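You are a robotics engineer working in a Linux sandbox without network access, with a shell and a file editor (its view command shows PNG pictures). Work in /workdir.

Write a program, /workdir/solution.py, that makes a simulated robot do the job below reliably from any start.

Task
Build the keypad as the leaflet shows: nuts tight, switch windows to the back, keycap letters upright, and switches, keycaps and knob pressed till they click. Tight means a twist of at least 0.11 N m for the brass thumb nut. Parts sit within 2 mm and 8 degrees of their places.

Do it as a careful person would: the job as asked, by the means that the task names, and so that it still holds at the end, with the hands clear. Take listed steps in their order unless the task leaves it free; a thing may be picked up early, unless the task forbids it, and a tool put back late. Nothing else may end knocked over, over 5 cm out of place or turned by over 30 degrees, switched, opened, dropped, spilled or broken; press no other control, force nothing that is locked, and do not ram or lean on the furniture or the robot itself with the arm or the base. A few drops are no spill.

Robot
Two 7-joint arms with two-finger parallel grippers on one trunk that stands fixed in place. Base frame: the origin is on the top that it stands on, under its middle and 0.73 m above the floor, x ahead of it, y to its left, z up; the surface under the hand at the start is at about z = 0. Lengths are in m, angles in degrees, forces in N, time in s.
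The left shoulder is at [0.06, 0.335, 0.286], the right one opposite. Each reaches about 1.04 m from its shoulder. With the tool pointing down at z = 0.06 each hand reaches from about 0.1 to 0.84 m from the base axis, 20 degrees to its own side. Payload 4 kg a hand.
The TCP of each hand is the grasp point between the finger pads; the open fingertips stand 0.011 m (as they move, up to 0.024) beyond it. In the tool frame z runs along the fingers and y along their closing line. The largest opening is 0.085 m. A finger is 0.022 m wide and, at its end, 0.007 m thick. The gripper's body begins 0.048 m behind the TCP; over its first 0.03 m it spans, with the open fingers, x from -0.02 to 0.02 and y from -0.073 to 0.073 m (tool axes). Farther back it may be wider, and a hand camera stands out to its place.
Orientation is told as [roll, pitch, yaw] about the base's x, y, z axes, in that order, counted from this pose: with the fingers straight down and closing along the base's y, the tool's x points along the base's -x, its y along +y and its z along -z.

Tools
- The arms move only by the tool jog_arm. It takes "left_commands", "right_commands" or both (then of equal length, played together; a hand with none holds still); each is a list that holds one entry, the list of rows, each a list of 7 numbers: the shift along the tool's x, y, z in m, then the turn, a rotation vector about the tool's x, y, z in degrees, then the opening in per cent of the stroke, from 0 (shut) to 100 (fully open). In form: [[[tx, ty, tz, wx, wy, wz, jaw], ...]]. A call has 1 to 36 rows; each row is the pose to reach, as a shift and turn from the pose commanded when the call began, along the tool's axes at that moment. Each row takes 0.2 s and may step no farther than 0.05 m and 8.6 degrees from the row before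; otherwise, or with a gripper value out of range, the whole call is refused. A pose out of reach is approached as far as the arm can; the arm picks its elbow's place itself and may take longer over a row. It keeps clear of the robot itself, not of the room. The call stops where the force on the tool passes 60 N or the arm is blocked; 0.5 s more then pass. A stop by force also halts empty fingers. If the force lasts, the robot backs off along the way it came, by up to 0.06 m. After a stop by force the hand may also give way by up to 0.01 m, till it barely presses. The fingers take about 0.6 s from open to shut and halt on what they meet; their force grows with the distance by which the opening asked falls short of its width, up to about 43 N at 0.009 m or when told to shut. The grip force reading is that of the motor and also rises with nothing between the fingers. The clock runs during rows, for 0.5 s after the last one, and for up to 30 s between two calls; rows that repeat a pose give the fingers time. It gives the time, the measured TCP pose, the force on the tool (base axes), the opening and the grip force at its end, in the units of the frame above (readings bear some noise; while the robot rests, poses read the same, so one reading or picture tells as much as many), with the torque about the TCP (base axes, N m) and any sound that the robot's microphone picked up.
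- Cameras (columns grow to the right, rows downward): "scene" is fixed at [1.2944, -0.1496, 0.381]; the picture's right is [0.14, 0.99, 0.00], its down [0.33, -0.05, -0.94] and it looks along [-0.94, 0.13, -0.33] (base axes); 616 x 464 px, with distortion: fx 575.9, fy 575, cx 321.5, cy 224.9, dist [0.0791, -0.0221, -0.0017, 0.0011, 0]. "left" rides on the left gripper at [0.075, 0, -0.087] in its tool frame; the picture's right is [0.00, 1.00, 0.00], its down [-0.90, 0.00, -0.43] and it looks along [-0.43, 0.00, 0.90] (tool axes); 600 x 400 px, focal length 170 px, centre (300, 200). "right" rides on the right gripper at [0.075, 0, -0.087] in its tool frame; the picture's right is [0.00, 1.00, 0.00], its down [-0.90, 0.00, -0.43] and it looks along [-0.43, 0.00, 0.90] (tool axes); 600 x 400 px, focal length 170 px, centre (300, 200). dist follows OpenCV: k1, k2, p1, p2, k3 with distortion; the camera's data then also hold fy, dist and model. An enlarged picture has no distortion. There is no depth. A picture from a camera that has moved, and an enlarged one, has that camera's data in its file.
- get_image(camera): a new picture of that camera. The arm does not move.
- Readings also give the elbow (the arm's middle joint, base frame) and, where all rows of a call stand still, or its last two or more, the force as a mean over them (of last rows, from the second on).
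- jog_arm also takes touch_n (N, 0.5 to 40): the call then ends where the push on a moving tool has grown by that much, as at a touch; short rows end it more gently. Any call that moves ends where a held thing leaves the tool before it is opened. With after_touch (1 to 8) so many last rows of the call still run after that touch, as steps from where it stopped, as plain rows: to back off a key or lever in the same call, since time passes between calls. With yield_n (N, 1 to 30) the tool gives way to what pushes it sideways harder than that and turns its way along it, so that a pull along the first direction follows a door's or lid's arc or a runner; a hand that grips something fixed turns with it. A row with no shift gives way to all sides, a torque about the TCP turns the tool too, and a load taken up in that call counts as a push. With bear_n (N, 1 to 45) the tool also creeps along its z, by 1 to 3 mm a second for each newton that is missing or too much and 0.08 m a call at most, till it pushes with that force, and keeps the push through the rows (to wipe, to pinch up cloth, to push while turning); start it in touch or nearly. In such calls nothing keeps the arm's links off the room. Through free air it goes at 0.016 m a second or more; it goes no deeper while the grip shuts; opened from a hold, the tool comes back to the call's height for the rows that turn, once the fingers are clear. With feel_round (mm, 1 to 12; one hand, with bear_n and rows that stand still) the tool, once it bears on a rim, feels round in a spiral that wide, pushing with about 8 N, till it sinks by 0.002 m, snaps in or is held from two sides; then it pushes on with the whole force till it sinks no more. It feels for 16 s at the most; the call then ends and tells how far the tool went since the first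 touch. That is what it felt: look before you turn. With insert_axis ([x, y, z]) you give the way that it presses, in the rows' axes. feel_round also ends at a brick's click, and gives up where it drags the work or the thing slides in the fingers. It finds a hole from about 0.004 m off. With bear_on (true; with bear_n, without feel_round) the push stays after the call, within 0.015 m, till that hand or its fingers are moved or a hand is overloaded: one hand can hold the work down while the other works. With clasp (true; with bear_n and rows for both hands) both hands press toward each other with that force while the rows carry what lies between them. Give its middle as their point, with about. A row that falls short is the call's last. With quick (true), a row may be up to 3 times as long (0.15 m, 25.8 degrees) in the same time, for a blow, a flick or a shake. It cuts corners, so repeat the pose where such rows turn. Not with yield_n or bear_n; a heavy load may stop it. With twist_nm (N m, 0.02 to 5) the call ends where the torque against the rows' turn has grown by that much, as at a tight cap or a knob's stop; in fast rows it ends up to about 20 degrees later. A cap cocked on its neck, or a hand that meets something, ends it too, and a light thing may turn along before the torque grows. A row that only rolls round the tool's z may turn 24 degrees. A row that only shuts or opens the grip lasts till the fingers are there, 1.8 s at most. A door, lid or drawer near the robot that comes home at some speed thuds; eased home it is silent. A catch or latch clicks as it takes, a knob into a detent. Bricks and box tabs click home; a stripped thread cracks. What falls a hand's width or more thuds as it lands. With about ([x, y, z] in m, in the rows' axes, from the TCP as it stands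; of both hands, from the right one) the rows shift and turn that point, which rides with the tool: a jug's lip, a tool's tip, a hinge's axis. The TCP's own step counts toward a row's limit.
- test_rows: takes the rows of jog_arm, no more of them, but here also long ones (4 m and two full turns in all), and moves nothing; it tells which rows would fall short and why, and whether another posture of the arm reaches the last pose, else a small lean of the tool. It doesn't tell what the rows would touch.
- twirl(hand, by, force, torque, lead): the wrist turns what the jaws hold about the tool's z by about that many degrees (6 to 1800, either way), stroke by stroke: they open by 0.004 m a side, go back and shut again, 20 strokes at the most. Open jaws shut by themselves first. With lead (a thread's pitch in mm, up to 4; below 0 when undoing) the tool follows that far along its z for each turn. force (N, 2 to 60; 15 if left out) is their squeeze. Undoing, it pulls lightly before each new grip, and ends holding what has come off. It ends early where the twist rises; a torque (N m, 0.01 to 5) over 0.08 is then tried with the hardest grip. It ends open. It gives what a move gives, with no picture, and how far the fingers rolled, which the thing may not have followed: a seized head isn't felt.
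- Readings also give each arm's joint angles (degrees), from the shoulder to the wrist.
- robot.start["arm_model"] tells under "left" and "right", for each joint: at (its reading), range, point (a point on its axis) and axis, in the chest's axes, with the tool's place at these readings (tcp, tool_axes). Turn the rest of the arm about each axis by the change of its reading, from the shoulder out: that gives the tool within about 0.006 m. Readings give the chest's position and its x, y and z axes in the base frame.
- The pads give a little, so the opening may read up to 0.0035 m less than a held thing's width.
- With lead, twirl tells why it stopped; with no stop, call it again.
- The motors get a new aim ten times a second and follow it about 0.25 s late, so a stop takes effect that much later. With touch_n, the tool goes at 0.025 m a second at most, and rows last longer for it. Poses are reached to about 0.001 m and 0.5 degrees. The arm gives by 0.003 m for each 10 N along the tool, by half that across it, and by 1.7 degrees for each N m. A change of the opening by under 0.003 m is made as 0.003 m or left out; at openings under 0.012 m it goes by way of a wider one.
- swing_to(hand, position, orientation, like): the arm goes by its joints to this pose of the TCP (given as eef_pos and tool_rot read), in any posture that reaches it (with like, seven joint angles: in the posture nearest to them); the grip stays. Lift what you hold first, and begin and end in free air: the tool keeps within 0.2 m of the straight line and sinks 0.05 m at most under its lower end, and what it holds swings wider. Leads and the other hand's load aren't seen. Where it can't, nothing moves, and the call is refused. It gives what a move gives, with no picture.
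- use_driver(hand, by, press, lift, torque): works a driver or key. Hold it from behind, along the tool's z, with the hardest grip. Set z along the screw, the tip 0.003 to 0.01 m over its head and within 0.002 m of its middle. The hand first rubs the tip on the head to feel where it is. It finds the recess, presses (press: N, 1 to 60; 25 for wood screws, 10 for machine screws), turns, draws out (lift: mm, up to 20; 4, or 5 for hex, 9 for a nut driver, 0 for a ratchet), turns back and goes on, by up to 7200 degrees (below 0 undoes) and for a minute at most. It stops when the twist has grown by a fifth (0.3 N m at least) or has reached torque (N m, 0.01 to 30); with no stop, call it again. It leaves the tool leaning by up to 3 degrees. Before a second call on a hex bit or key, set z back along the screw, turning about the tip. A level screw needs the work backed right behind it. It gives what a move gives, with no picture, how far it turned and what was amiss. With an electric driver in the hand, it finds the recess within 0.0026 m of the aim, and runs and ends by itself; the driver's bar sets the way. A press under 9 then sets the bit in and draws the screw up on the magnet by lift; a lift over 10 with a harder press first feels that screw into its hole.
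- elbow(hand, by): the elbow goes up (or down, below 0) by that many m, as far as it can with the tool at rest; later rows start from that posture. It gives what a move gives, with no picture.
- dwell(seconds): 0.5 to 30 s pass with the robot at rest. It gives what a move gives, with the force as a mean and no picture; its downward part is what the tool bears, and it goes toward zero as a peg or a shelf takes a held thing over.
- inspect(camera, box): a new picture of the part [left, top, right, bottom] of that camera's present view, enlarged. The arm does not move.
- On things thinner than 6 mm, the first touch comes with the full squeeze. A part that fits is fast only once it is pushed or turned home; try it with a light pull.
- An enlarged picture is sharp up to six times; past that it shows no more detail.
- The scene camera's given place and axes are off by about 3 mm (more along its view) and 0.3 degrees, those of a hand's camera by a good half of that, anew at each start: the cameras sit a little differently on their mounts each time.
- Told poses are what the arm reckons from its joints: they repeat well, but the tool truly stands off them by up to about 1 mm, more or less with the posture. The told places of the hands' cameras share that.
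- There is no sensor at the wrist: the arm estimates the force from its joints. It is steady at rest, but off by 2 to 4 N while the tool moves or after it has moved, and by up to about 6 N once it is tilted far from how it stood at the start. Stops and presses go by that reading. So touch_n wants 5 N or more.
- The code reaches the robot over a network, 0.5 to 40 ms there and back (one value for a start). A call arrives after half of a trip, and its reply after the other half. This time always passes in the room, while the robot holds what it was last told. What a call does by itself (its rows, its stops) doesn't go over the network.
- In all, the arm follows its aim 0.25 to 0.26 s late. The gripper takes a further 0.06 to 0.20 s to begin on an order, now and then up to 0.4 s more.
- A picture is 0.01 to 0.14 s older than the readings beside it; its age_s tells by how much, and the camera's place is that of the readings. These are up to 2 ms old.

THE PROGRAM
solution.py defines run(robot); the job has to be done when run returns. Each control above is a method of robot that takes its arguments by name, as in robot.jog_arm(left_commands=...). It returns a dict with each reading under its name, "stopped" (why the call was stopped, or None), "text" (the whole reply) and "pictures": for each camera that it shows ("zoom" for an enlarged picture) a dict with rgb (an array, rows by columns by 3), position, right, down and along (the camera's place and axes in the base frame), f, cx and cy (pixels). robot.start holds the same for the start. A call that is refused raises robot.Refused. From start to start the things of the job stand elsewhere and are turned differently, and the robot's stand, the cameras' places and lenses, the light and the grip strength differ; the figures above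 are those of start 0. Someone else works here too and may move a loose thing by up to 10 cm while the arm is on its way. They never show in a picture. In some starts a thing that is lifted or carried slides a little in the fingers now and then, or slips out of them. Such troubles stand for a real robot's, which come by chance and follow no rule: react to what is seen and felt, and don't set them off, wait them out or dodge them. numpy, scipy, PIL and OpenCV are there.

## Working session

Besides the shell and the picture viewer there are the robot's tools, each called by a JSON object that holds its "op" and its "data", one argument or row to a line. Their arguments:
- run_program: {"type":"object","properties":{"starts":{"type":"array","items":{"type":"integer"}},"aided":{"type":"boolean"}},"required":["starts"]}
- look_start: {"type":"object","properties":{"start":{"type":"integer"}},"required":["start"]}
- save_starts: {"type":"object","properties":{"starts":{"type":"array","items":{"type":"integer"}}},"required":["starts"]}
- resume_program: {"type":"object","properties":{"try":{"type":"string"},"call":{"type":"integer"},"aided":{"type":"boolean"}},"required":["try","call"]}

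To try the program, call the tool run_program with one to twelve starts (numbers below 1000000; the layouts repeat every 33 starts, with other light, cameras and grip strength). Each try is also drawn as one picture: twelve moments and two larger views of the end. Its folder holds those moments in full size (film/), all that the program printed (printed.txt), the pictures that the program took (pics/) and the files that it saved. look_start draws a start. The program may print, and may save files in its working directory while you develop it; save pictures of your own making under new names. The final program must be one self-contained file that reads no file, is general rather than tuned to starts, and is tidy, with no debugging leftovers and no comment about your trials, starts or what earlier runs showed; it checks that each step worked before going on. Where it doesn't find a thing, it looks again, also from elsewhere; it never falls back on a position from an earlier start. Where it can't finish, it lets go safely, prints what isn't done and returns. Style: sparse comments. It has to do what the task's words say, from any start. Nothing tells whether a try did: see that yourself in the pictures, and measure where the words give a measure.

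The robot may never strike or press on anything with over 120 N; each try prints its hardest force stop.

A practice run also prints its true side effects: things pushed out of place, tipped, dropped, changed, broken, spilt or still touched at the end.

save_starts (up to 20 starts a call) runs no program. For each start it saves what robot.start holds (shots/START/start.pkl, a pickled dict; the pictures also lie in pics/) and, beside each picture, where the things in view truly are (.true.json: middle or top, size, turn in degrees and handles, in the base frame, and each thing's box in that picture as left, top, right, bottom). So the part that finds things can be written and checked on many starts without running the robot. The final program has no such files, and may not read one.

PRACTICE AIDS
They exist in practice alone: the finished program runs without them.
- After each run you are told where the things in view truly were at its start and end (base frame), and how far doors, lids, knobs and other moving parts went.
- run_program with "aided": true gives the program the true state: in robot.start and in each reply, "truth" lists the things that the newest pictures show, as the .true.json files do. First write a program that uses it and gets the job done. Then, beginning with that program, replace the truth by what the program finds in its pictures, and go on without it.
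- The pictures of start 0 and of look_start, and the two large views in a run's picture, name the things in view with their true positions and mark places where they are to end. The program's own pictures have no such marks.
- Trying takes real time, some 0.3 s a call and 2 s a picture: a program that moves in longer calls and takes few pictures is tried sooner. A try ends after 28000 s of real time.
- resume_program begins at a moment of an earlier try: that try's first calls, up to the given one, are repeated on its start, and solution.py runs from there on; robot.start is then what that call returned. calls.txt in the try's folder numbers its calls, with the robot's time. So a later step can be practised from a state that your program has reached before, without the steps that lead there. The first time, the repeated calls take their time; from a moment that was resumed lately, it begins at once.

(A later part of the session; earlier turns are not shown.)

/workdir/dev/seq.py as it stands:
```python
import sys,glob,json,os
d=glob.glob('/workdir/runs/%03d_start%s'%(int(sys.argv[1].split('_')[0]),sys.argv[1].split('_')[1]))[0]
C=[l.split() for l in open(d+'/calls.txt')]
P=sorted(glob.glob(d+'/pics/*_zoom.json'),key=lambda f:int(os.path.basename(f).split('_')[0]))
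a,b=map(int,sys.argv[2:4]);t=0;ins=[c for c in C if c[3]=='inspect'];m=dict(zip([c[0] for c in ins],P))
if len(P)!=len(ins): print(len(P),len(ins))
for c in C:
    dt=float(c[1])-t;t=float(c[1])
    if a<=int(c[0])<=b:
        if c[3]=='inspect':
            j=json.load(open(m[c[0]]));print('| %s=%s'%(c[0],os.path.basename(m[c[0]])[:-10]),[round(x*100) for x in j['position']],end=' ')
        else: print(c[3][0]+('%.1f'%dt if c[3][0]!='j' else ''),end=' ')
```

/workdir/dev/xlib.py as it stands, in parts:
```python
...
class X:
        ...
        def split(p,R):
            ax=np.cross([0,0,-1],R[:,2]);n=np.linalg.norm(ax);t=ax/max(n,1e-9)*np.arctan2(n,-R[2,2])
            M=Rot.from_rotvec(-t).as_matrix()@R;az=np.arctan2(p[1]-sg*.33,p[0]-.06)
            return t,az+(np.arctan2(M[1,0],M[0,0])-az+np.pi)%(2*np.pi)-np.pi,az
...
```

```bash
cd /workdir/dev; cat src/50_handle.py
```

```text
# ---------------------------------------------------------------- picking and placing

PLAY = 4 * MM
Stance = namedtuple("Stance", "cost arm at grip width play joints")


class Handler(Finder):
    def crowding(self, stance, part, obstacles):
        """A cost for how near the hand comes to things; inf if it would touch any."""
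        T, opening = stance.at @ stance.grip, stance.width + 2 * stance.play
        hand, around = hand_bulk(opening, max(stance.width - 2 * MM, 0)), hand_bulk(opening, stance.width + 2 * MM)
        near = gaps(placed(T, hand), obstacles, 3 * MM)
        if (near.min() < 0.1 * MM or not stance.arm.load and clearance(placed(stance.grip, around), part.bulk) < 0.5 * MM
                or clearance(placed(np.array([T @ BACK, UP @ T]), hand), obstacles) < 0.009):
            return np.inf
        elbow_room = clearance(stance.arm.bulk(stance.joints, []), obstacles, 0.04)
        return np.sum((1 - near / (3 * MM)) ** 2) + (4 - 100 * elbow_room if elbow_room > 0.01 else np.inf)

    def cheapest(self, part, arms, poses, grips, widths, costs, play, onward=lambda arm, i, k: 0):
        """The best way for a hand to hold a part in one of some poses, or None."""
        tools, obstacles, options, best = poses[:, None] @ grips, self.obstacles(part), [], None
        costs = costs + np.where(lowest(placed(tools, hand_bulk(max(widths) + 2 * play, max(widths)))) > 0.6 * MM, 0, np.inf)
        i, k = np.nonzero(np.isfinite(costs))
        for arm in arms:
            T = tools[i, k]
            cost, joints = arm.reach(T, T @ BACK, UP @ T)
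            cost += costs[i, k] + np.abs(joints - arm.joints).max(-1) / 200 + self.staleness(T, 0.01)
            options += [(cost[n], arm, n, joints[n]) for n in np.flatnonzero(np.isfinite(cost))]
        limit = np.inf
        for cost, arm, n, joints in sorted(options, key=first):
            if cost >= limit:
                break
            stance = Stance(cost, arm, poses[i[n]], grips[k[n]], widths[k[n]], play, joints)
            cost += self.crowding(stance, part, obstacles)
            cost += onward(arm, i[n], k[n]) if cost < limit else 0
            if cost < limit:
                T = tools[i[n], k[n]]
                path = np.array([arm.follow(joints, each) for each in (T, T @ BACK, UP @ T)])
                if arm.leeway(path).min() > 3 and clearance(arm.bulk(path, []), obstacles) >= 0.01:
                    limit, best = cost, stance._replace(cost=cost)
        return best

    def seating(self, arm, part, grip, width):
        """How a hand with this grip brings the part onto its seat, or None."""
        if part is self.base or angle(grip[:3, 2], -Z) > 15:
            return None
        return self.cheapest(part, [arm], self.base.at @ part.seat @ part.twins, grip[None], [width], 0, MM)

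    def releases(self, poses, grips, width):
        """For each pose with each grip, how far the part would fall when let go of, and the cost."""
        tools = poses[:, None] @ grips
        tilt, lean = np.degrees(np.arccos(np.clip(np.broadcast_arrays(poses[:, None, 2, 2], -tools[..., 2, 2]), -1, 1)))
        fall = np.maximum(0.8 * MM - lowest(placed(tools, hand_bulk(width + 2 * PLAY, width))), 0)
        level = np.abs(tools[..., 2, 1]) < 0.15
        return fall, np.where(level & (fall < 4 * MM), tilt / 5 + (lean / 45) ** 2 + fall / MM, np.inf)

    def grasps(self, part):
        """Two finders of grasps for a part at a pose: with one it goes straight to its seat, with the other aside."""
        @cache
        def seating(arm, k):
            stance = self.seating(arm, part, part.grips[k], part.widths[k])
            return stance.cost if stance else np.inf

        def straight(T, play):
            return self.cheapest(part, self.arms, T @ part.twins, part.grips, part.widths,
                                 np.where(part.straight, part.costs, np.inf), play, lambda arm, i, k: seating(arm, k))

        def aside(T, play):
            costs = part.costs + self.releases(part.ways_down, part.grips, part.widths.max())[1].min(0)
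            return self.cheapest(part, self.arms, T @ part.twins, part.grips, part.widths, costs, play)

        return straight, aside

    def plan(self, part):
        for play, grasp in itertools.product((PLAY, 1.5 * MM), self.grasps(part)):
            if stance := grasp(part.at, play):
                return stance
        return part.small and self.snatching(part)

    def snatching(self, part):
        """Any grasp that gets a small part out of a tight place, with the pads on its outermost corners."""
        options = []
        for yaw in range(0, 360, 10):
            corners = apply(turn(Z, -yaw) @ part.at, part.shape.corners) / MM
            y = corners[:, 1]
            outer = corners[(y > y.max() - 0.3) | (y < y.min() + 0.3)]
            middle, (length, width, height) = (outer.min(0) + outer.max(0)) / 2, np.ptp(outer, axis=0)
            grips = pinches(width, (0,), middle, (length / 2 + 2, height / 2), range(-60, 61, 15), (1.5, 3, 4.5, 6), OFFSETS)
            options += [(inv(part.at) @ turn(Z, yaw) @ grip, width * MM, 3 * cost + length) for grip, _, cost in grips]
        return self.cheapest(part, self.arms, part.at[None], *map(np.array, zip(*options)), 2 * MM)

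    def approach(self, arm, T, joints):
        off, turned = apart(arm.aim, T)
        if off < 0.01 and turned < 10:
            arm.move(T)
        else:
            self.travel(arm, T, joints)

    def poking(self, part, arms, points, leans, costs=0, onward=lambda arm, tool: 0):
        """How shut fingers can stand at one of some points, given in a part's frame, or None."""
        tools = np.array([turn(Z, heading(part.at) + bearing) @ turn(Y, lean) @ turn(Z, yaw) @ DOWN @ shift(z=-fingertip(0))
                          for lean in leans for bearing in range(0, 360 if lean else 1, 45) for yaw in SQUARE])
        tools[:, 2, 3] += 0.6 * MM - lowest(placed(tools, hand_bulk(2 * MM)))
        costs = np.add.outer(np.broadcast_to(costs, len(points)), 10 * (1 + tools[:, 2, 2])).ravel()
        tools = np.concatenate([pose(point) @ tools for point in apply(part.at, points)])
        return self.cheapest(part, arms, part.at[None], inv(part.at) @ tools, np.zeros(len(tools)), costs, MM,
                             lambda arm, i, k: onward(arm, tools[k]))

    def poke(self, stance, height):
        arm, tool = stance.arm, stance.at @ stance.grip
        arm.grip(0)
        self.approach(arm, UP @ tool, stance.joints)
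        arm.move(shift(z=height) @ tool, 0.005, touch_n=15)

    def shove(self, part):
        """Moves a part that no hand can take toward open room, with shut fingers behind it or on its top."""
        def room(way):
            return sum(weight * clearance(placed(pose(step * way) @ part.at, part.bulk), things, 0.03)
                       for step in steps for weight, things in ((3, self.fixed()), (1, obstacles)))

        def lane(arm, tool):
            tools = np.array([pose(step * side) @ tool for side in (Z, way) for step in steps])
            hand = placed(np.r_[tools, [UP @ tools[-1]]], hand_bulk(2 * MM))
            return arm.reach(tool, tools[-1], UP @ tools[-1])[0] if clearance(hand, obstacles) > MM else np.inf

        def behind():
            outline = ConvexHull((corners - part.middle)[:, :2]).equations
            edge = np.min(-outline[:, 2] / np.maximum(-outline[:, :2] @ way[:2], 1e-6))
            heights = np.arange(2 * MM, max(corners[:, 2].max() - 2 * MM, 3 * MM), 2 * MM)
            points = np.array([(*(part.middle - (edge + gap) * way)[:2], z) for gap in (0.012, 0.018) for z in heights])
            return self.poking(part, self.arms, apply(inv(part.at), points), (0, 25, 45), 200 * points[:, 2], lane)

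        def on_top():
            return self.poking(part, self.arms, [(0, 0, part.top + 6 * MM)], (0, 25), 0, lane)

        obstacles, corners, steps = self.obstacles(part)[1:], apply(part.at, part.shape.corners), np.linspace(0.005, 0.04, 8)
        ways = sorted((turn(Z, a)[:3, 0] for a in range(0, 360, 15)), key=room, reverse=True)[:14]
        means = [(behind, 0, {"touch_n": 10})]
        part.shoves += 1
        if not part.small and part.shoves % 3:
            means.insert(0, (on_top, -8 * MM, {"bear_n": 7}))
        for (placing, height, feel), way in itertools.product(means, ways):
            if stance := placing():
                self.tried += [stance.at @ stance.grip] * 3
                self.poke(stance, height)
                stance.arm.move(pose(steps[-1] * way) @ stance.arm.aim, 0.003, **feel)
                stance.arm.move(UP @ stance.arm.aim, 0.008)
                part.at = pose((steps[-1] - 6 * MM) * way) @ part.at
                return

    def pick(self, part):
        for spot in [spot for spot in self.spots if norm(spot.point - part.middle) < 0.04 and spot.strength > 0.4]:
            if spot in self.spots:
                self.study(spot)
        for _ in range(3):
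            stance, before = self.plan(part), part.at
            if not stance:
                if part.found_anew and clearance(placed(part.at, part.bulk), self.fixed()) > -4 * MM:
                    self.shove(part)
                self.forget(part)
                raise Trouble(f"no hand can take the {part.name}")
            arm, tool = stance.arm, stance.at @ stance.grip
            arm.grip(stance.width + 2 * stance.play)
            self.approach(arm, tool @ BACK, stance.joints)
            self.review(arm, part)
            moved = part.at @ inv(before)
            off, turned = apart(tool, moved @ tool)
            if off < 3 * MM and turned < 6:
                break
        tool = moved @ tool
        arm.move(tool, 0.005, touch_n=12)
        if MM < (inv(arm.tool) @ tool)[2, 3] < 2.5 * MM:
            arm.move(pose((tool - arm.tool)[:3, 3]) @ tool)
        if (inv(arm.tool) @ tool)[2, 3] > 1.5 * MM or apart(arm.tool, tool)[0] > 2.5 * MM:
            self.tried += [tool] * 3
            arm.move(tool @ BACK, 0.008)
            self.forget(part)
            self.rummage(part, part.missed_at)
            raise Trouble(f"the fingers met something at the {part.name}")
        self.tried.append(tool)
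        arm.take(part, stance.width)
        arm.hold = pose((inv(arm.tool) @ tool)[:3, 3] * [1, 0, 1]) @ inv(stance.grip)
        part.at, part.known = None, False
        arm.move(UP @ tool, 0.008)
        self.check_hold(arm)
        return arm

    def check_hold(self, arm, least=0.4):
        """Measures how the part sits in the fingers; gives a picture of it."""
        part, guess = arm.load, arm.tool @ arm.hold
        views, axes, pinch = self.views(arm, part, guess), arm.tool[:3, :3], apply(inv(arm.hold), 0.02 * Z)
        T, agreement = fit(part.detail, guess, views, (2, 0.3, 1, 0.5, 3, 0.5), 1.5 * MM, axes)
        if agreement < 0.75:
            loose = (8, 0.03, 8, 1, 40, 1)
            for x, z, pitch in itertools.product((0, -3, 3), (0, 4), (0, -20, 20)):
                start = nudged(guess, np.r_[axes @ (x, 0, z) * MM, np.radians(pitch) * axes[:, 1]], pinch)
                start = fit(part.shape, start, views, loose, 4 * MM, axes)[0]
                slid, better = fit(part.detail, guess, views, loose, 2 * MM, axes, start=start)
                better -= 0.1 + apart(guess, slid)[1] / 300
                if better > agreement:
                    T, agreement = slid, better
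        if agreement < least:
            raise Trouble(f"the {part.name} sits badly in the fingers")
        arm.hold = inv(arm.tool) @ T
        return views[0]

    def sites(self, part):
        """Free poses on the table that both hands reach, each with a cost."""
        points = np.array([(x, y, 0) for x in np.arange(0.2, 0.65, 0.015) for y in np.arange(-0.3, 0.31, 0.015)])
        obstacles, (length, depth, _) = self.obstacles(part)[1:], part.shape.half
        spine = [(x * (length - depth), 0, 0.01) for x in ((0,) if part.small else np.linspace(-1, 1, 5))]
        for yaw in range(0, 180, 20):
            laid = points + apply(turn(Z, yaw), spine)[:, None]
            room = np.min([norm(np.maximum(np.abs(apply(inv(box), laid)) - box[3, :3], 0)) - box[3, 3]
                           for box in obstacles], (0, 1)) - depth
            cost = 100 * np.maximum(0.05 - room, 0) + 10 * norm(points - (0.4, 0, 0))
            cost[room < 0.008] = np.inf
            for _ in range(5):
                k = cost.argmin()
                if cost[k] < np.inf:
                    yield from ((flat(*points[k], yaw + back), cost[k]) for back in (0, 180))
                cost[norm(points - points[k]) < 0.06] = np.inf

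    def put_aside(self, arm, drawback=None):
        """Lays the held part down, as nearly upright as the grip allows, and best where it can go on to its seat."""
        def onward(arm, i, k):
            if drawback:
                return 3 * drawback(poses[i])
            return 0 if poses[i, 2, 2] < 0.8 or straight(flat(*poses[i, :2, 3], 0, heading(poses[i])), PLAY) else 2.5

        part, grip, obstacles = arm.load, inv(arm.hold)[None], self.obstacles()[1:]
        ways = np.array([*part.ways_down, part.grounded(DOWN @ arm.hold)])
        falls, costs = (column[:, 0] for column in self.releases(ways, grip, arm.width))
        costs[-1] = 100 if part.small or np.isinf(costs[0]) else np.inf
        options = [(site @ shift(z=fall) @ T, cost + more + 2 * (site @ T)[0, 2]) for site, more in self.sites(part)
                   for T, fall, cost in zip(ways, falls, costs) if cost < np.inf
                   and (part.small or clearance(placed(site @ T, part.bulk), obstacles) > 0.007)]
        poses, costs = np.array([T for T, _ in options]), np.array([[cost] for _, cost in options])
        straight = self.grasps(part)[0]
        stance = options and self.cheapest(part, [arm], poses, grip, [arm.width], costs, PLAY, onward)
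        if not stance:
            raise Trouble(f"there is no room for the {part.name}")
        self.approach(arm, UP @ stance.at @ stance.grip, stance.joints)
        self.check_hold(arm, 0)
        arm.move(shift(z=-0.5 * MM) @ stance.at @ inv(arm.hold), 0.004, touch_n=10)
        self.let_go(arm, stance.at, PLAY)
        self.forget(part)

    def let_go(self, arm, T, play):
        arm.grip(arm.width + 2 * play)
        arm.load.at, arm.load = T, None
        arm.move(arm.aim @ BACK, 0.008)
```

```bash
cd /workdir; grep -n -v -E "jog_arm|inspect|swing_to|test_rows" runs/063_start305/calls.txt | awk '{print $1,$2,$4}' | tr '\n' ';' | cut -c1-3000
```

```text
335:335 414.6 twirl;341:341 430.6 twirl;
```

```bash
cd /workdir; python3 dev/seq.py 63_305 230 560 2>&1 | tail -5; echo; ls runs/063_start305/pics | tail -4; ls runs/063_start305/pics | head -4
```

```text
| 230=258 [59, 23, 16] | 231=259 [59, 23, 16] j j j j | 236=264 [59, 23, 15] | 237=265 [59, 23, 15] | 238=266 [59, 23, 15] s6.6 j j | 242=271 [24, 18, 17] | 243=272 [24, 18, 17] j j | 246=275 [28, 8, 17] | 247=276 [28, 8, 17] j j | 250=279 [26, 12, 15] | 251=280 [26, 12, 15] | 252=281 [26, 12, 15] j j j j j | 258=288 [26, 12, 17] | 259=289 [26, 12, 17] s2.7 j | 262=292 [56, -6, 19] s2.7 j | 265=295 [57, -10, 18] j s1.0 j | 269=299 [58, -10, 16] j j j j | 274=305 [58, -10, 16] s3.0 s2.0 j | 278=309 [48, 17, 18] | 279=310 [48, 17, 18] j j | 282=313 [48, 17, 16] j j j j j | 288=320 [48, 17, 19] | 289=321 [48, 17, 19] j s8.2 j j s8.2 j | 296=329 [47, 23, 18] | 297=330 [47, 23, 18] j j j j | 302=336 [38, 25, 14] | 303=337 [38, 25, 14] j j j | 307=341 [38, 26, 14] | 308=342 [38, 26, 14] j j j | 312=347 [38, 26, 14] | 313=348 [38, 26, 14] j j j | 317=352 [39, 26, 14] | 318=353 [39, 26, 14] j j j | 322=358 [39, 26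, 14] | 323=359 [39, 26, 14] j j j | 327=363 [39, 26, 14] | 328=364 [39, 26, 14] j j j | 332=369 [39, 26, 14] | 333=370 [39, 26, 14] j t8.7 j j | 338=375 [39, 26, 14] | 339=376 [39, 26, 14] j t12.0 j j | 344=382 [39, 26, 14] | 345=383 [39, 26, 14] j j j | 349=387 [39, 26, 18] | 350=388 [39, 26, 18] s2.9 j s3.0 j | 355=393 [73, 0, 20] j s3.0 s6.2 j | 360=399 [78, -6, 18] j s2.8 s3.3 j | 365=404 [80, -3, 18] j j j j | 370=409 [81, -2, 17] s3.8 j | 373=412 [29, 19, 19] | 374=413 [29, 19, 19] j j | 377=416 [29, 19, 17] j j j j j j j j s3.8 j | 388=429 [32, 16, 19] | 389=430 [32, 16, 19] s3.5 j | 392=433 [48, -10, 17] j j j s2.9 j | 398=439 [42, 16, 25] | 399=440 [42, 16, 25] | 400=441 [42, 16, 25] s3.3 j | 403=444 [41, 12, 31] s12.8 j s7.1 j j | 409=451 [24, -15, 46] | 410=452 [24, -15, 46] j j | 413=455 [26, -10, 46] | 414=456 [26, -10, 46] j j | 417=459 [32, -8, 46] | 418=460 [32, -8, 46] j | 420=462 [24, 15, 46] | 421=463 [24, 15, 46] j j | 424=466 [27, 10, 46] | 425=467 [27, 10, 46] j j | 428=470 [32, 8, 46] | 429=471 [32, 8, 46] s1.7 j s1.6 j j | 435=477 [47, -8, 45] | 436=478 [47, -8, 45] j j | 439=482 [55, -16, 45] | 440=483 [55, -16, 45] j | 442=485 [47, 8, 45] | 443=486 [47, 8, 45] j j | 446=489 [54, 16, 45] | 447=490 [54, 16, 45] s6.7 s3.8 j | 451=494 [41, -12, 26] | 452=495 [41, -12, 26] | 453=496 [41, -12, 26] s2.6 j | 456=499 [43, -20, 18] j s1.0 j | 460=503 [42, -20, 20] j j j j | 465=508 [42, -20, 19] s1.7 j | 468=512 [44, -20, 18] | 469=513 [44, -20, 18] s3.4 j | 472=516 [41, 5, 16] j j j s1.9 j | 478=522 [48, -8, 25] | 479=523 [48, -8, 25] | 480=524 [48, -8, 25] s3.6 j | 483=527 [49, -4, 31] s10.7 j s8.0 j j | 489=534 [24, 15, 46] | 490=535 [24, 15, 46] j j | 493=538 [27, 10, 46] | 494=539 [27, 10, 46] j j | 497=542 [32, 8, 46] | 498=543 [32, 8, 46] j | 500=545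 [24, -15, 46] | 501=546 [24, -15, 46] j j | 504=549 [26, -10, 46] | 505=550 [26, -10, 46] j j | 508=553 [32, -8, 46] | 509=554 [32, -8, 46] s1.6 j s1.6 j j | 515=560 [47, 8, 45] | 516=561 [47, 8, 45] j j | 519=564 [54, 16, 45] | 520=565 [54, 16, 45] j | 522=567 [47, -8, 45] | 523=568 [47, -8, 45] j j | 526=571 [55, -16, 45] | 527=572 [55, -16, 45] s5.7 s3.7 j | 531=576 [27, 24, 24] | 532=577 [27, 24, 24] | 533=578 [27, 24, 24] s2.6 j | 536=582 [31, 17, 18] s2.9 s2.2 j | 540=586 [38, 5, 18] j s0.9 j | 544=590 [39, 4, 19] j j j j | 549=595 [39, 4, 18] s2.1 j | 552=598 [32, 1, 16] | 553=599 [32, 1, 16] s2.9 s2.4 j | 557=603 [35, -19, 14] j j j 
998_zoom.json
998_zoom.png
999_zoom.json
999_zoom.png
000_left.json
000_left.png
000_right.json
000_right.png
```

```bash
cd /workdir/dev; cat src/30_arm.py
```

```text
# ---------------------------------------------------------------- the arms

STROKE = 0.085
GIVE = 0.6 * MM
TIGHT = 0.2
UPPER_ARM, FOREARM, WRIST = 0.4208, 0.3143, 0.3095
POST_REACH = 0.104
COLUMN = joined([bulk(0, 0, (-50, 200), 49), bulk((-54, 0), 28, (0, 115)), bulk(0, 0, (230, 286), 56)])
CAMERA = shift(0.0757, 0, -0.087) @ turn(Y, -25.5) @ turn(Z, 90)


def about(axis, radians):
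    """Batched rotations about coordinate axis 1 (y) or 2 (z)."""
    K = np.cross(np.eye(3), np.eye(3)[axis])
    radians = np.asarray(radians)[..., None, None]
    return np.eye(3) + np.sin(radians) * K + (1 - np.cos(radians)) * K @ K


def hand_bulk(opening, closed=None):
    """The hand's boxes in the tool frame, over the fingers' way from one opening to another."""
    closed = opening if closed is None else closed
    tip, near, far = fingertip(closed) / MM, closed / 2 / MM, opening / 2 / MM
    fingers = [bulk(x, (side * near, side * (far + out)), (tip - high, tip - low))
               for x, out, low, high in ((8.5, 7, 0, 3), (11, 7, 2.5, 38), (7.5, 13.5, 6.5, 40), (20, 30, 40, 75))
               for side in (1, -1)]
    return joined(fingers, [bulk(20, 73, (-95, -48), 3), bulk((66, 98), 13, (-116, -82), 4),
                            bulk((-54, 66), 15, (-119, -81), 3), bulk((38, 82), 45, (-170, -133), 5),
                            bulk(0, 0, (-310, -125), 52)])


def steadiness(joints):
    """Under 1 where the arm can't keep to a way: with shoulder and wrist both straight, or the wrist straight on its side."""
    shoulder, forearm, wrist = np.moveaxis(joints[..., [1, 4, 5]], -1, 0)
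    return np.minimum(np.hypot(shoulder, wrist) / 20, np.hypot(np.maximum(90 - np.abs(forearm), 0), np.maximum(wrist, 0)) / 40)


def heard(reply, *sounds):
    return any(sound in str(reply.get("heard")) for sound in sounds)


class Arm:
    def __init__(self, robot, name, readings):
        self.robot, self.name, self.readings = robot, name, readings
        self.side = 1 if name == "left" else -1
        model = robot.start["arm_model"][name]
        chest = pose(readings["chest position"], np.transpose(readings["chest axes"]))
        points, axes = apply(chest, model["point"]), unit(np.array(model["axis"]) @ chest[:3, :3].T)
        self.first, self.limits = np.array(model["at"]), np.array(model["range"])
        self.first_tool = chest @ pose(model["tcp"], Rotation.from_matrix(np.transpose(model["tool_axes"])).as_matrix())
        self.lines = np.stack([np.c_[points, np.ones(7)], np.c_[axes, np.zeros(7)]], 2)
        self.twists = np.zeros((7, 4, 4))
        self.twists[:, :3, :3] = np.cross(np.eye(3), axes[:, None])
        self.twists[:, :3, 3] = np.cross(points, axes)
        self.shoulder = np.r_[points[0, :2], points[1, 2]]
        self.column = placed(pose(self.shoulder * [1, 1, 0]), COLUMN)
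        self.links = rod(0.62 * points[1] + 0.38 * points[3], points[3], 62), rod(points[3], points[5], 58)
        self.mount, self.mounts, self.white = np.eye(4), [], np.ones(3)
        self.aim, self.asked, self.busy, self.settled, self.clicked = self.tool, STROKE, False, True, False
        self.load = self.hold = self.width = self.empty = self.popped_at = None

    @property
    def tool(self):
        R = Rotation.from_euler("xyz", self.read("tool_rot"), degrees=True).as_matrix()
        return pose(self.read("eef_pos"), R) @ DOWN

    @property
    def joints(self):
        return self.read("joint angles")

    @property
    def opening(self):
        return float(self.read("gripper_width"))

    def read(self, what):
        return np.array(self.readings[f"{self.name}_{what}"], float)

    def frames(self, joints):
        """How each link has moved since the start; the last entry is the tool's pose."""
        a = np.radians(joints - self.first)[..., None, None]
        steps = np.eye(4) + np.sin(a) * self.twists + (1 - np.cos(a)) * (self.twists @ self.twists)
        frames = list(itertools.accumulate(np.moveaxis(steps, -3, 0), np.matmul))
        return np.array(frames + [frames[-1] @ self.first_tool])

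    def follow(self, joints, T):
        """The joints after the least motion that brings the tool to a pose nearby."""
        for _ in range(30):
            frames = self.frames(joints)
            error = np.r_[T[:3, 3] - frames[7, :3, 3], rotvec(T @ inv(frames[7]))]
            if norm(error) < 1e-4:
                return joints
            points, axes = np.moveaxis((frames[:7] @ self.lines)[:, :3], 2, 0)
            J = np.c_[np.cross(axes, frames[7, :3, 3] - points), axes].T
            step = np.degrees(J.T @ np.linalg.solve(J @ J.T + 1e-5 * np.eye(6), error))
            joints = joints + step * min(1, 8 / np.abs(step).max())
        return np.full(7, np.nan)

    def leeway(self, joints):
        return np.nan_to_num(np.minimum(joints - self.limits[:, 0], self.limits[:, 1] - joints), nan=-99)

    def postures(self, T):
        """Rough joint angles for tool poses, for each swivel of the elbow and bend of the wrist that clears the post."""
        swivel = np.radians([0, 20, -20, 40, -40] * 2)
        bend = np.repeat([1, -1], 5)
        T = T[..., None, :, :]
        span = T[..., :3, 3] - WRIST * T[..., :3, 2] - self.shoulder
        with np.errstate(invalid="ignore"):
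            q4 = np.arccos((norm(span) ** 2 - UPPER_ARM ** 2 - FOREARM ** 2) / (2 * UPPER_ARM * FOREARM))
        upper = (about(2, np.arctan2(span[..., 1], span[..., 0])) @ about(1, np.arccos(unit(span)[..., 2]))
                 @ about(2, swivel) @ about(1, -np.arctan2(FOREARM * np.sin(q4), UPPER_ARM + FOREARM * np.cos(q4))))
        wrist = np.swapaxes(upper @ about(1, q4), -1, -2) @ T[..., :3, :3] @ about(2, np.pi)

        def angles(R, sign):
            return (np.arctan2(sign * R[..., 1, 2], sign * R[..., 0, 2]), sign * np.arccos(np.clip(R[..., 2, 2], -1, 1)),
                    np.arctan2(sign * R[..., 2, 1], -sign * R[..., 2, 0]))

        joints = np.stack(np.broadcast_arrays(*angles(upper, -np.sign(upper[..., 2, 0])), q4, *angles(wrist, bend)), -1)
        elbow, end = (self.shoulder + UPPER_ARM * upper[..., 2])[..., :2], (self.shoulder + span)[..., :2]
        along = np.clip(np.sum(end * (end - elbow), -1) / norm(end - elbow) ** 2, 0, 1)
        joints[(norm(end + along[..., None] * (elbow - end)) < POST_REACH) | (steadiness(np.degrees(joints)) < 1.1)] = np.nan
        return np.degrees(joints) * [-self.side, 1, self.side, 1, self.side, 1, self.side]

    def reach(self, *poses):
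        """The cost of passing through some poses in one posture (inf: it can't), and the joints at the first."""
        joints = np.array([self.postures(T) for T in poses])
        leeway = self.leeway(joints)
        cost = (np.sum(np.maximum(1 - leeway / [90, 25, 40, 22, 40, 25, 50], 0) ** 2, -1) * 4
                + (joints[..., 2] / 50) ** 2 + (joints[..., 4] / 100) ** 2).max(0)
        cost[(leeway.min((0, -1)) < 4) | ~(np.ptp(joints, axis=0)[..., :6].max(-1) < 50)] = np.inf
        cost[~(np.ptp(joints[..., 6], axis=0) < 150)] = np.inf
        best = cost.argmin(-1)
        return cost.min(-1), np.take_along_axis(joints[0], best[..., None, None], -2)[..., 0, :]

    def bulk(self, joints, hand=None):
        frames = self.frames(joints)
        if hand is None:
            hand = joined(hand_bulk(self.opening), placed(self.hold, self.load.bulk) if self.load else [])
        return joined(placed(frames[2], self.links[0]), placed(frames[4], self.links[1]), placed(frames[7], hand))

    def call(self, control, **arguments):
        reply = getattr(self.robot, control)(**arguments)
        self.readings.update(reply)
        self.settled = False
        self.clicked |= heard(reply, "snap", "click")
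        if heard(reply, "pop"):
            self.popped_at = apply(self.tool, fingertip(self.opening) * Z)
        if self.load and (self.opening < self.empty or "left the tool" in reply["text"]):
            lost, self.load, self.aim = self.load, None, self.tool
            raise lost.missing(self.tool @ self.hold)
        return reply

    def jog(self, poses, openings=None, **options):
        """Rows count from the pose last commanded, so that pose is kept in aim."""
        rows = [[*step[:3, 3], *np.degrees(rotvec(step)), 100 * opening / STROKE]
                for step, opening in zip(inv(self.aim) @ poses, openings or itertools.repeat(self.asked))]
        reply = self.call("jog_arm", **{f"{self.name}_commands": [np.round(rows, 6).tolist()]}, **options)
        way, self.aim = unit((poses[-1] - self.aim)[:3, 3]), poses[-1]
        if reply["stopped"]:
            self.aim = pose(way * (way @ (self.tool - self.aim)[:3, 3])) @ self.aim
        off, turned = apart(self.aim, self.tool)
        if off > 2.5 * MM + GIVE * norm(self.read("contact_force")) or turned > 3:
            self.aim = self.tool
        return reply

    def move(self, T, pace=0.02, **options):
        """A straight move; pace is the length of a row."""
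        way = inv(self.aim) @ T
        rows = int(np.clip(np.ceil(max(norm(way[:3, 3]) / pace, np.degrees(norm(rotvec(way))) / 6)), 1, 36))
        return self.jog([self.aim @ pose(way[:3, 3] * u, rot(rotvec(way) * u)) for u in np.arange(1, rows + 1) / rows],
                        **options)

    def rolled(self, degrees):
        return [self.aim @ turn(Z, a) for a in np.linspace(0, degrees, int(abs(degrees) / 23) + 2)]

    def roll(self, degrees):
        return self.jog(self.rolled(degrees)[1:])

    def spin(self, degrees, opening):
        """Two quick strokes that turn what stands between the fingers."""
        way = self.rolled(degrees)
        return self.jog((way + way[::-1]) * 2, ([opening] * len(way) + [self.asked] * len(way)) * 2)

    def tighten(self, degrees):
        """One stroke with feeling; tells whether the twist rose to TIGHT."""
        start = self.aim
        reply = self.call("twirl", hand=self.name, by=float(degrees), lead=PITCH / MM, torque=TIGHT)
        self.aim = self.tool
        self.roll(heading(inv(self.aim) @ start))
        return "torque asked" in reply["text"]

    def grip(self, opening):
        self.asked = min(opening, STROKE)
        return self.jog([self.aim] * 2)

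    def take(self, part, width):
        self.grip(width - 0.01 if width > 0.04 else 0)
        self.load, self.width, self.empty = part, width, 0.6 * self.asked + 0.4 * width

    def swing(self, joints, T=None):
        T, start = self.frames(joints)[7] if T is None else T, self.tool
        angles = Rotation.from_matrix((T @ DOWN)[:3, :3]).as_euler("xyz", degrees=True)
        try:
            reply = self.call("swing_to", hand=self.name, position=T[:3, 3].tolist(), orientation=angles.tolist(),
                              like=joints.tolist())
            self.aim = self.tool if reply["stopped"] else T
        except self.robot.Refused:
            way = self.frames(np.linspace(self.joints, joints, int(np.abs(joints - self.joints).max() / 20) + 2))[7]
            for waypoint in [*way[1:-1], T]:
                reply = self.move(waypoint)
                if reply["stopped"]:
                    break
        if reply["stopped"] or apart(self.tool, T)[0] > 0.01:
            back = (start - self.tool)[:3, 3]
            self.move(pose(0.03 * back / max(norm(back), 0.03) + 0.02 * Z) @ self.tool, 0.008, touch_n=15)
            raise Trouble(f"the {self.name} arm did not get through")

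    def picture(self, zoom=1, centre=(300, 200)):
        if not self.settled:
            self.jog([self.aim])
            self.settled = True
        half = np.array([300, 200]) / zoom
        centre = np.clip(np.round(centre), half, (600, 400) - half)
        reply = self.robot.inspect(camera=self.name, box=np.r_[centre - half, centre + half].tolist())
        return View(reply["pictures"]["zoom"], self.mount, self.white, self.tool, self.opening)

    def look(self, point, zoom=6):
        seen = apply(inv(self.tool @ CAMERA), point)
        return self.picture(zoom, (300, 200) + 170 * seen[:2] / max(seen[2], MM))

    def balance(self, point):
        """Takes the table around a point for a middle grey."""
        self.white = self.white * np.median(self.look(point, 3.5).rgb, axis=(0, 1)) / 128

    def calibrate(self):
        """Finds the camera's seat from where it sees the open finger pads."""
        view = self.look(apply(self.tool, -5 * MM * Z), 3)
        view.free[:], view.place = 1, view.told
        pads, agreement = fit(pads_shape(STROKE + 0.1 * MM), self.tool, [view], (4, 4, 4, 0.2, 0.2, 0.2), 6 * MM)
        self.mounts.append((agreement, inv(view.told) @ self.tool @ inv(pads) @ view.told))
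        best = max(agreement for agreement, _ in self.mounts)
        good = np.array([mount for agreement, mount in self.mounts if agreement > best - 0.1])
        self.mount = pose(np.median(good[:, :3, 3], 0), Rotation.from_matrix(good[:, :3, :3]).mean().as_matrix())
```

```bash
cd /workdir/dev; cat src/45_survey.py
```

```text
# ---------------------------------------------------------------- finding things

STATIONS = [((34, 0, 0, 95, 0, 85, 146), (45, 45)), ((22.5, 18, 0, 75, 0, 87, 67.5), (90,))]
LEVEL = (5, 5, 0.1, 0.03, 0.03, 5)


class Finder(Bench):
    def survey(self):
        """Looks the table over from high up."""
        arms, views = sorted(self.arms, key=lambda arm: arm.side * arm.tool[1, 3]), []
        fresh = "leaflet" not in self.fixtures
        for arm in arms if fresh else ():
            arm.move(shift(z=0.36 - arm.aim[2, 3]) @ arm.aim, 0.03)
        for joints, rolls in STATIONS:
            for arm in arms:
                self.travel(arm, arm.frames(np.array(joints))[7], np.array(joints))
                arm.grip(STROKE)
            for arm, roll in itertools.product(arms, (0, *rolls)):
                if roll:
                    arm.roll(-arm.side * roll)
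                if not arm.mounts:
                    arm.balance((0.25, 0, 0))
                if fresh:
                    arm.calibrate()
                views += [arm.picture(2, (column, 105)) for column in (150, 450)]
        if fresh:
            self.find_room(views)
        self.read_chart(views, self.area)

    def find_room(self, views):
        leaflet, score = Chart(views, 0.006, self.area).leaflet(self.fixtures["robot"])
        if score < 1.4 - 0.2 * self.base.tries:
            raise Trouble("the leaflet is not to be seen")
        wall = turn(Z, 90 * round(heading(leaflet) / 90))
        wall = wall @ shift(y=max(wall[:3, 1] @ leaflet[:3, 3] + WALL, self.arms[0].shoulder[1] + 0.09))
        self.fixtures.update(leaflet=placed(leaflet, LEAFLET, 3 * MM), wall=placed(wall, bulk(3000, (0, 500), (0, 2000))))
        before = np.sort(apply(wall, [(-9, -9, 0), (9, 0, 0)])[:, :2], 0)
        self.area = Chart(views, 0, np.clip(self.area, *before)).table(self.tall())

    def tall(self):
        return joined(placed(np.eye(4), self.fixtures["robot"], -2 * MM), self.fixtures["leaflet"])

    def read_chart(self, views, area):
        """Places the large things that are not yet known, and lists the small ones in the area."""
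        chart, tall = Chart(views, 0.013, area), self.tall()
        grey = chart.layer(lambda view: view.grey, tall)
        shade = grey / (cv2.medianBlur(np.uint8(np.nan_to_num(np.clip(grey, 0, 255), nan=128)), 121) + 1.0)
        dark = ramp(shade, 1, 0.35) * (chart.layer(lambda view: view.saturation) < 0.3)
        if "block" not in self.fixtures:
            found = [(score * agreement, placed(T, BLOCK)) for guess, score in chart.oblongs(dark, block_shape(), 0.3)
                     for T, agreement in [fit(block_shape(), guess, views, LEVEL, 8 * MM)]]
            self.fixtures["block"] = max(found, key=first)[1] if found else joined([])
            bars = [(1 / 3, *(np.c_[box[:2, 3] - box[3, :2], box[:2, 3] + box[3, :2]] / MM)) for box in REST]
            rest, score = chart.match(chart.layer(lambda view: view.likeness("wood"), tall), bars)
            self.fixtures["rest"] = placed(rest, REST if score > 0.35 else [])
        dark[covered(chart.points, self.fixtures["block"], 4 * MM)] = 0
        layers = dark, chart.layer(lambda view: view.likeness("green"), tall), ramp(shade, 1.05, 1.25)
        for part, layer, least in zip(self.parts, layers, (0.22, 0.4, 0.4)):
            if part.at is None:
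                found = [(score * agreement / 2 ** sum(norm(T[:2, 3] - point[:2]) < 0.04 for point in part.not_at), T)
                         for guess, score in chart.oblongs(layer, part.shape, least)
                         for agreement, T in [self.catch(part, self.put_down(part, guess), views)]]
                part.at, part.known = max(found, key=first)[1] if found else None, False
        low = Chart(views, 0.008, area)
        for paint in (*KEYS, "metal"):
            alike = {"red": ["dark"], "yellow": ["dark", "brass"], "metal": PAINTS}.get(paint, []) + [paint]
            hidden = [placed(part.at, part.bulk) for part in self.parts if part.at is not None and part.paint in alike]
            hidden = joined(tall, placed(np.eye(4), joined(self.fixtures["rest"] if "dark" in alike else [], *hidden), 3 * MM))
            self.note((chart if paint == "metal" else low).spots(paint, hidden))

    def note(self, spots):
        for new in spots:
            same = [spot for spot in self.spots if spot.paint == new.paint and norm((spot.point - new.point)[:2]) < 0.008]
            self.spots = [spot for spot in self.spots if spot not in same] + [max([new] + same, key=lambda spot: spot.strength)]

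    def slabs(self, part):
        """The things that the part may be lying on."""
        large = [p for p in self.parts[:3] if p.at is not None and p is not part and (part.small or p.mounted)]
        return joined(self.fixtures["block"], self.fixtures["rest"], *[placed(p.at, p.bulk[0]) for p in large])

    def levels(self, part, T, reach):
        middle = apply(T, part.shape.middle)
        levels = [0] + [box[2, 3] + box[3, 2] for box in self.slabs(part) if covered(middle, [box], reach)]
        if self.base.at is not None and norm((apply(self.base.at, part.seat[:3, 3]) - middle)[:2]) < 6 * MM:
            levels += [part.seat[2, 3] + part.proud] * self.parts[2].mounted
        return levels

    def put_down(self, part, T):
        return shift(z=max(self.levels(part, T, 0.045 * (part.kind == "plate"))) - part.foot(T)) @ T

    def refine(self, part, T, views):
        """Fits a loose part freely, then as lying squarely if that suits the pictures about as well."""
        screens = [(p.shape, p.at) for p in self.parts if p is not part and p.at is not None and (p.known or p.mounted)
                   and norm(p.middle - T[:3, 3]) < p.shape.half[0] + part.shape.half[0] + 0.012]
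        if part is self.base:
            return fit(part.detail, T, views, LEVEL, screens=screens)
        free, agreement = fit(part.shape, T, views, (6, 6, 8, 15, 15, 10), screens=screens)
        sunk = part.foot(free) < -MM
        for seed, most in ((free, 12 + 10 * sunk if part.small else 2.5), (T, 0.5 * part.known)):
            tip = min((swing(seed[:3, :3] @ rest[2, :3], Z) for rest in part.rests), key=norm)
            square = nudged(seed, np.r_[0, 0, 0, tip], part.shape.middle)
            drop = min((level - part.foot(square) for level in self.levels(part, seed, part.shape.half[0])), key=abs)
            if np.degrees(norm(tip)) < most and -6 * MM < drop < 16 * MM:
                sight = unit((views[-1].place - seed)[:3, 3])
                square, as_square = fit(part.shape, pose(drop * sight / sight[2]) @ square, views, LEVEL,
                                        MM if seed is free else 3 * MM, screens=screens)
                if as_square > agreement - (0.3 if sunk or part.small and seed is free and norm(tip) < 0.07 else 0.15):
                    return square, as_square
        return free, agreement

    def catch(self, part, T, views):
        """Fits a large part from a rough guess."""
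        spread = LEVEL if part is self.base else (9, 9, 9, 15, 6, 6)
        return self.refine(part, fit(part.shape, T, views, spread, 14 * MM, T[:3, :3])[0], views)[::-1]

    def locate(self, part, views):
        """Where a large part lies and which way round, or None if the pictures leave that in doubt."""
        found, steps = [], np.linspace(-15, 15, 21) * MM
        moves = np.array([flat(x, y, 0, yaw) for x in steps for y in steps for yaw in range(-6, 7)])
        for guess in (part.at, part.at @ turn(Z, 180)):
            fits = [max((self.catch(part, guess @ shift(x), views) for x in (0, -0.01, 0.01)), key=first)]
            poses = fits[0][1] @ moves
            fits += [self.refine(part, T, views)[::-1] for T in poses[np.argsort(contrast(part.shape, poses, views))[-12:]]]
            found.append(max(((agreement * contrast(part.shape, T[None], views)[0], agreement, T) for agreement, T in fits),
                             key=first))
        (second, *_), (best, agreement, T) = sorted(found, key=first)
        return T if agreement > 0.55 and best > 1.2 * second else None

    def identify(self, candidates, point, view):
        """Which of the small parts lies near the point, and how; None if none does."""
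        def rated(part, T):
            T, agreement = self.refine(part, T, [view])
            area, share = patches[part].rate(part.shape, T)
            return area * agreement * (1 + 0.1 * T[:2, 2] @ part.laid_to), min(agreement, share), part, T

        patches, found = {part: Patch(view, point, part.paint) for part in candidates}, []
        for upright in (True, False):
            for part in candidates:
                level = max(self.levels(part, pose(point), 0))
                leaning = [part.lying(tilt, side) for tilt in (40, 70) for side in part.sides]
                guesses = [flat(*point[:2], level, yaw) @ rest
                           for rest in (part.rests[:1] if upright else leaning + part.rests[1:])
                           for yaw in range(0, 1 if len(part.twins) > 1 and abs(rest[2, 2]) > 0.99 else 360, 18)]
                found += [rated(part, T) for T in patches[part].likeliest(part.shape, guesses, 2 if upright else 8)]
            *_, part, T = max(found, key=first)
            turned = [way_round(part, T, view)] if part.kind == "keycap" else [T @ turn(Z, side) for side in part.sides]
            if len(part.twins) > 1:
                turned.insert(0, nudged(T, np.r_[0, 0, 0, np.pi * T[:3, 0]], part.shape.middle))
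            _, quality, part, T = max((rated(part, T) for T in turned), key=first)
            if quality > (0.7 if upright else 0.56):
                return part, T
        return None

    def views(self, arm, part, T):
        if part.small:
            return [arm.look(apply(T, part.shape.middle))]
        return [arm.look(apply(T, part.shape.middle + x * X), 3.5) for x in (-0.07, 0, 0.07)]

    def find(self, part):
        """Looks for a loose part until it has been seen from close by."""
        if part.known or self.search(part):
            return
        (x0, y0), (x1, y1) = self.area
        last = [] if part.missed_at is None else [part.missed_at]
        grid = [np.array([x, y, 0]) for y in np.linspace(y0 + 0.15, y1 - 0.15, 4) for x in np.arange(0.18, x1 - 0.1, 0.3)]
        for place in last + [None] + last + grid:
            with suppress(Trouble):
                self.survey() if place is None else self.rummage(part, place)
            if self.search(part):
                return
        part.tries += 4
        raise Trouble(f"the {part.name} is not to be found")

    def rummage(self, part, place):
        """Looks round a place. Where the part went missing, its paint counts even if it may be another thing's."""
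        views = [self.vantage(place, 0.3).look(place, 1.8)]
        area = np.clip([place[:2] - 0.17, place[:2] + 0.17], *self.area)
        self.read_chart(views, area)
        if part.small and place is part.missed_at:
            keypad, seat = placed(self.base.at, self.base.bulk[0]), apply(self.base.at @ part.seat, part.shape.middle)
            points = [spot.point for level in (0.008, 0.03) for spot in Chart(views, level, area).spots(part.hue, self.tall())
                      if covered(spot.point, keypad) == (level > 0.01)]
            points += [seat] if norm(seat - place) < 0.04 else []
            self.note(Spot(point, part.hue, 0.3 - norm(point - place)) for point in points)

    def search(self, part):
        if part.small:
            for spot in sorted(self.spots, key=lambda spot: -spot.strength):
                if spot.paint == part.hue and spot in self.spots and not part.known:
                    self.study(spot)
        elif part.at is not None:
            T = None
            with suppress(Trouble):
                T = self.locate(part, self.views(self.vantage(part.middle, 0.24), part, part.at)[::2])
            if T is None:
                part.not_at.append(part.middle)
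                part.missed_at = part.middle
            else:
                part.not_at.clear()
            part.at, part.known = T, T is not None
        return part.known

    def study(self, spot):
        """Finds out from close by what a spot is."""
        paints = [spot.paint] + ["brass"] * (spot.paint == "yellow")
        loose = sorted((part for part in self.parts[3:] if part.paint in paints and not part.mounted), key=lambda p: p.known)
        try:
            view = self.vantage(spot.point, 0.19).look(spot.point)
        finally:
            self.spots.remove(spot)
        found = loose and self.identify(list({part.kind: part for part in loose[::-1]}.values()), spot.point, view)
        if found and not self.inside_keypad(*found):
            part, part.at = found
            part.known = True
            self.spots = [spot for spot in self.spots if norm((spot.point - part.middle)[:2]) > 0.012]

    def inside_keypad(self, part, T):
        mounted = [placed(p.at, p.bulk) for p in self.parts if p.mounted and (p.small or p is self.base)]
        return clearance(placed(pose(apply(T, part.shape.middle)), bulk(0, 0, 0)), joined(mounted[0][0], *mounted[1:])) < MM

    def forget(self, part):
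        """Has a loose part looked at anew before it is handled."""
        part.missed_at, part.laid_to, part.known = part.middle, part.at[:2, 2], False
        if part.small:
            self.spots.append(Spot(part.middle, part.hue, 9))
            part.at = None

    def compare(self, arm, part):
        """The part's pose in a fresh look at where it should be, and how well the pictures bear that out."""
        views = self.views(arm, part, part.at)
        for box in self.slabs(part) if part.small else ():
            ends = apply(inv(box), [part.middle, views[0].place[:3, 3]])
            if not np.any((ends.min(0) > box[3, :3]) | (ends.max(0) < -box[3, :3])):
                views[0].cover(hull(box))
        T, quality = self.refine(part, part.at, views)
        if part.small:
            quality = min(quality, Patch(views[0], part.middle, part.paint).rate(part.shape, T)[1])
        return T, quality

    def review(self, arm, part):
        """Checks that a loose part still lies where it was seen. If it was found there anew, a poor view doesn't count."""
        T, quality = self.compare(arm, part)
        if quality > 0.55:
            part.at = T
        elif not part.found_anew:
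            raise part.missing(part.at)
```

```bash
cd /workdir; cat > dev/mont.py <<'E'
import sys,cv2,numpy as np,glob
run=sys.argv[1];d='/workdir/runs/%03d_start%s/pics/'%(int(run.split('_')[0]),run.split('_')[1])
ims=[]
for n in sys.argv[2:]:
    f=sorted(glob.glob(d+'%03d_*.png'%int(n)))
    im=cv2.resize(cv2.imread(f[-1]),(450,300)) if f else np.zeros((300,450,3),np.uint8)
    cv2.putText(im,n,(5,20),0,0.7,(0,255,255),2);ims.append(im)
while len(ims)%3: ims.append(ims[0]*0)
cv2.imwrite('/workdir/dev/m.png',np.vstack([np.hstack(ims[i:i+3]) for i in range(0,len(ims),3)]))
E
python3 dev/mont.py 63_305 388 409 412 413 416 429 430 433 439 440 441 444; sed -n 365,400p runs/063_start305/calls.txt | tr '\n' ';'; ls runs/063_start305/pics | grep -E "^4[0-4]" | grep png | tr '\n' ' '
```

```text
365 463.2 s inspect;366 466.0 s jog_arm;367 467.3 s jog_arm;368 469.1 s jog_arm;369 469.8 s jog_arm;370 469.8 s inspect;371 473.6 s swing_to;372 474.3 s jog_arm;373 474.3 s inspect;374 474.4 s inspect;375 475.4 s jog_arm;376 476.1 s jog_arm;377 476.1 s inspect;378 479.3 s jog_arm;379 480.0 s jog_arm;380 487.7 s jog_arm;381 488.4 s jog_arm;382 496.2 s jog_arm;383 496.9 s jog_arm;384 504.6 s jog_arm;385 506.5 s jog_arm;386 510.3 s swing_to;387 511.1 s jog_arm;388 511.1 s inspect;389 511.1 s inspect;390 514.6 s swing_to;391 515.3 s jog_arm;392 515.3 s inspect;393 516.8 s jog_arm;394 518.4 s jog_arm;395 520.3 s jog_arm;396 523.2 s swing_to;397 523.9 s jog_arm;398 524.0 s inspect;399 524.0 s inspect;400 524.0 s inspect;404_zoom.png 409_zoom.png 412_zoom.png 413_zoom.png 416_zoom.png 429_zoom.png 430_zoom.png 433_zoom.png 439_zoom.png 440_zoom.png 441_zoom.png 444_zoom.png 
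```

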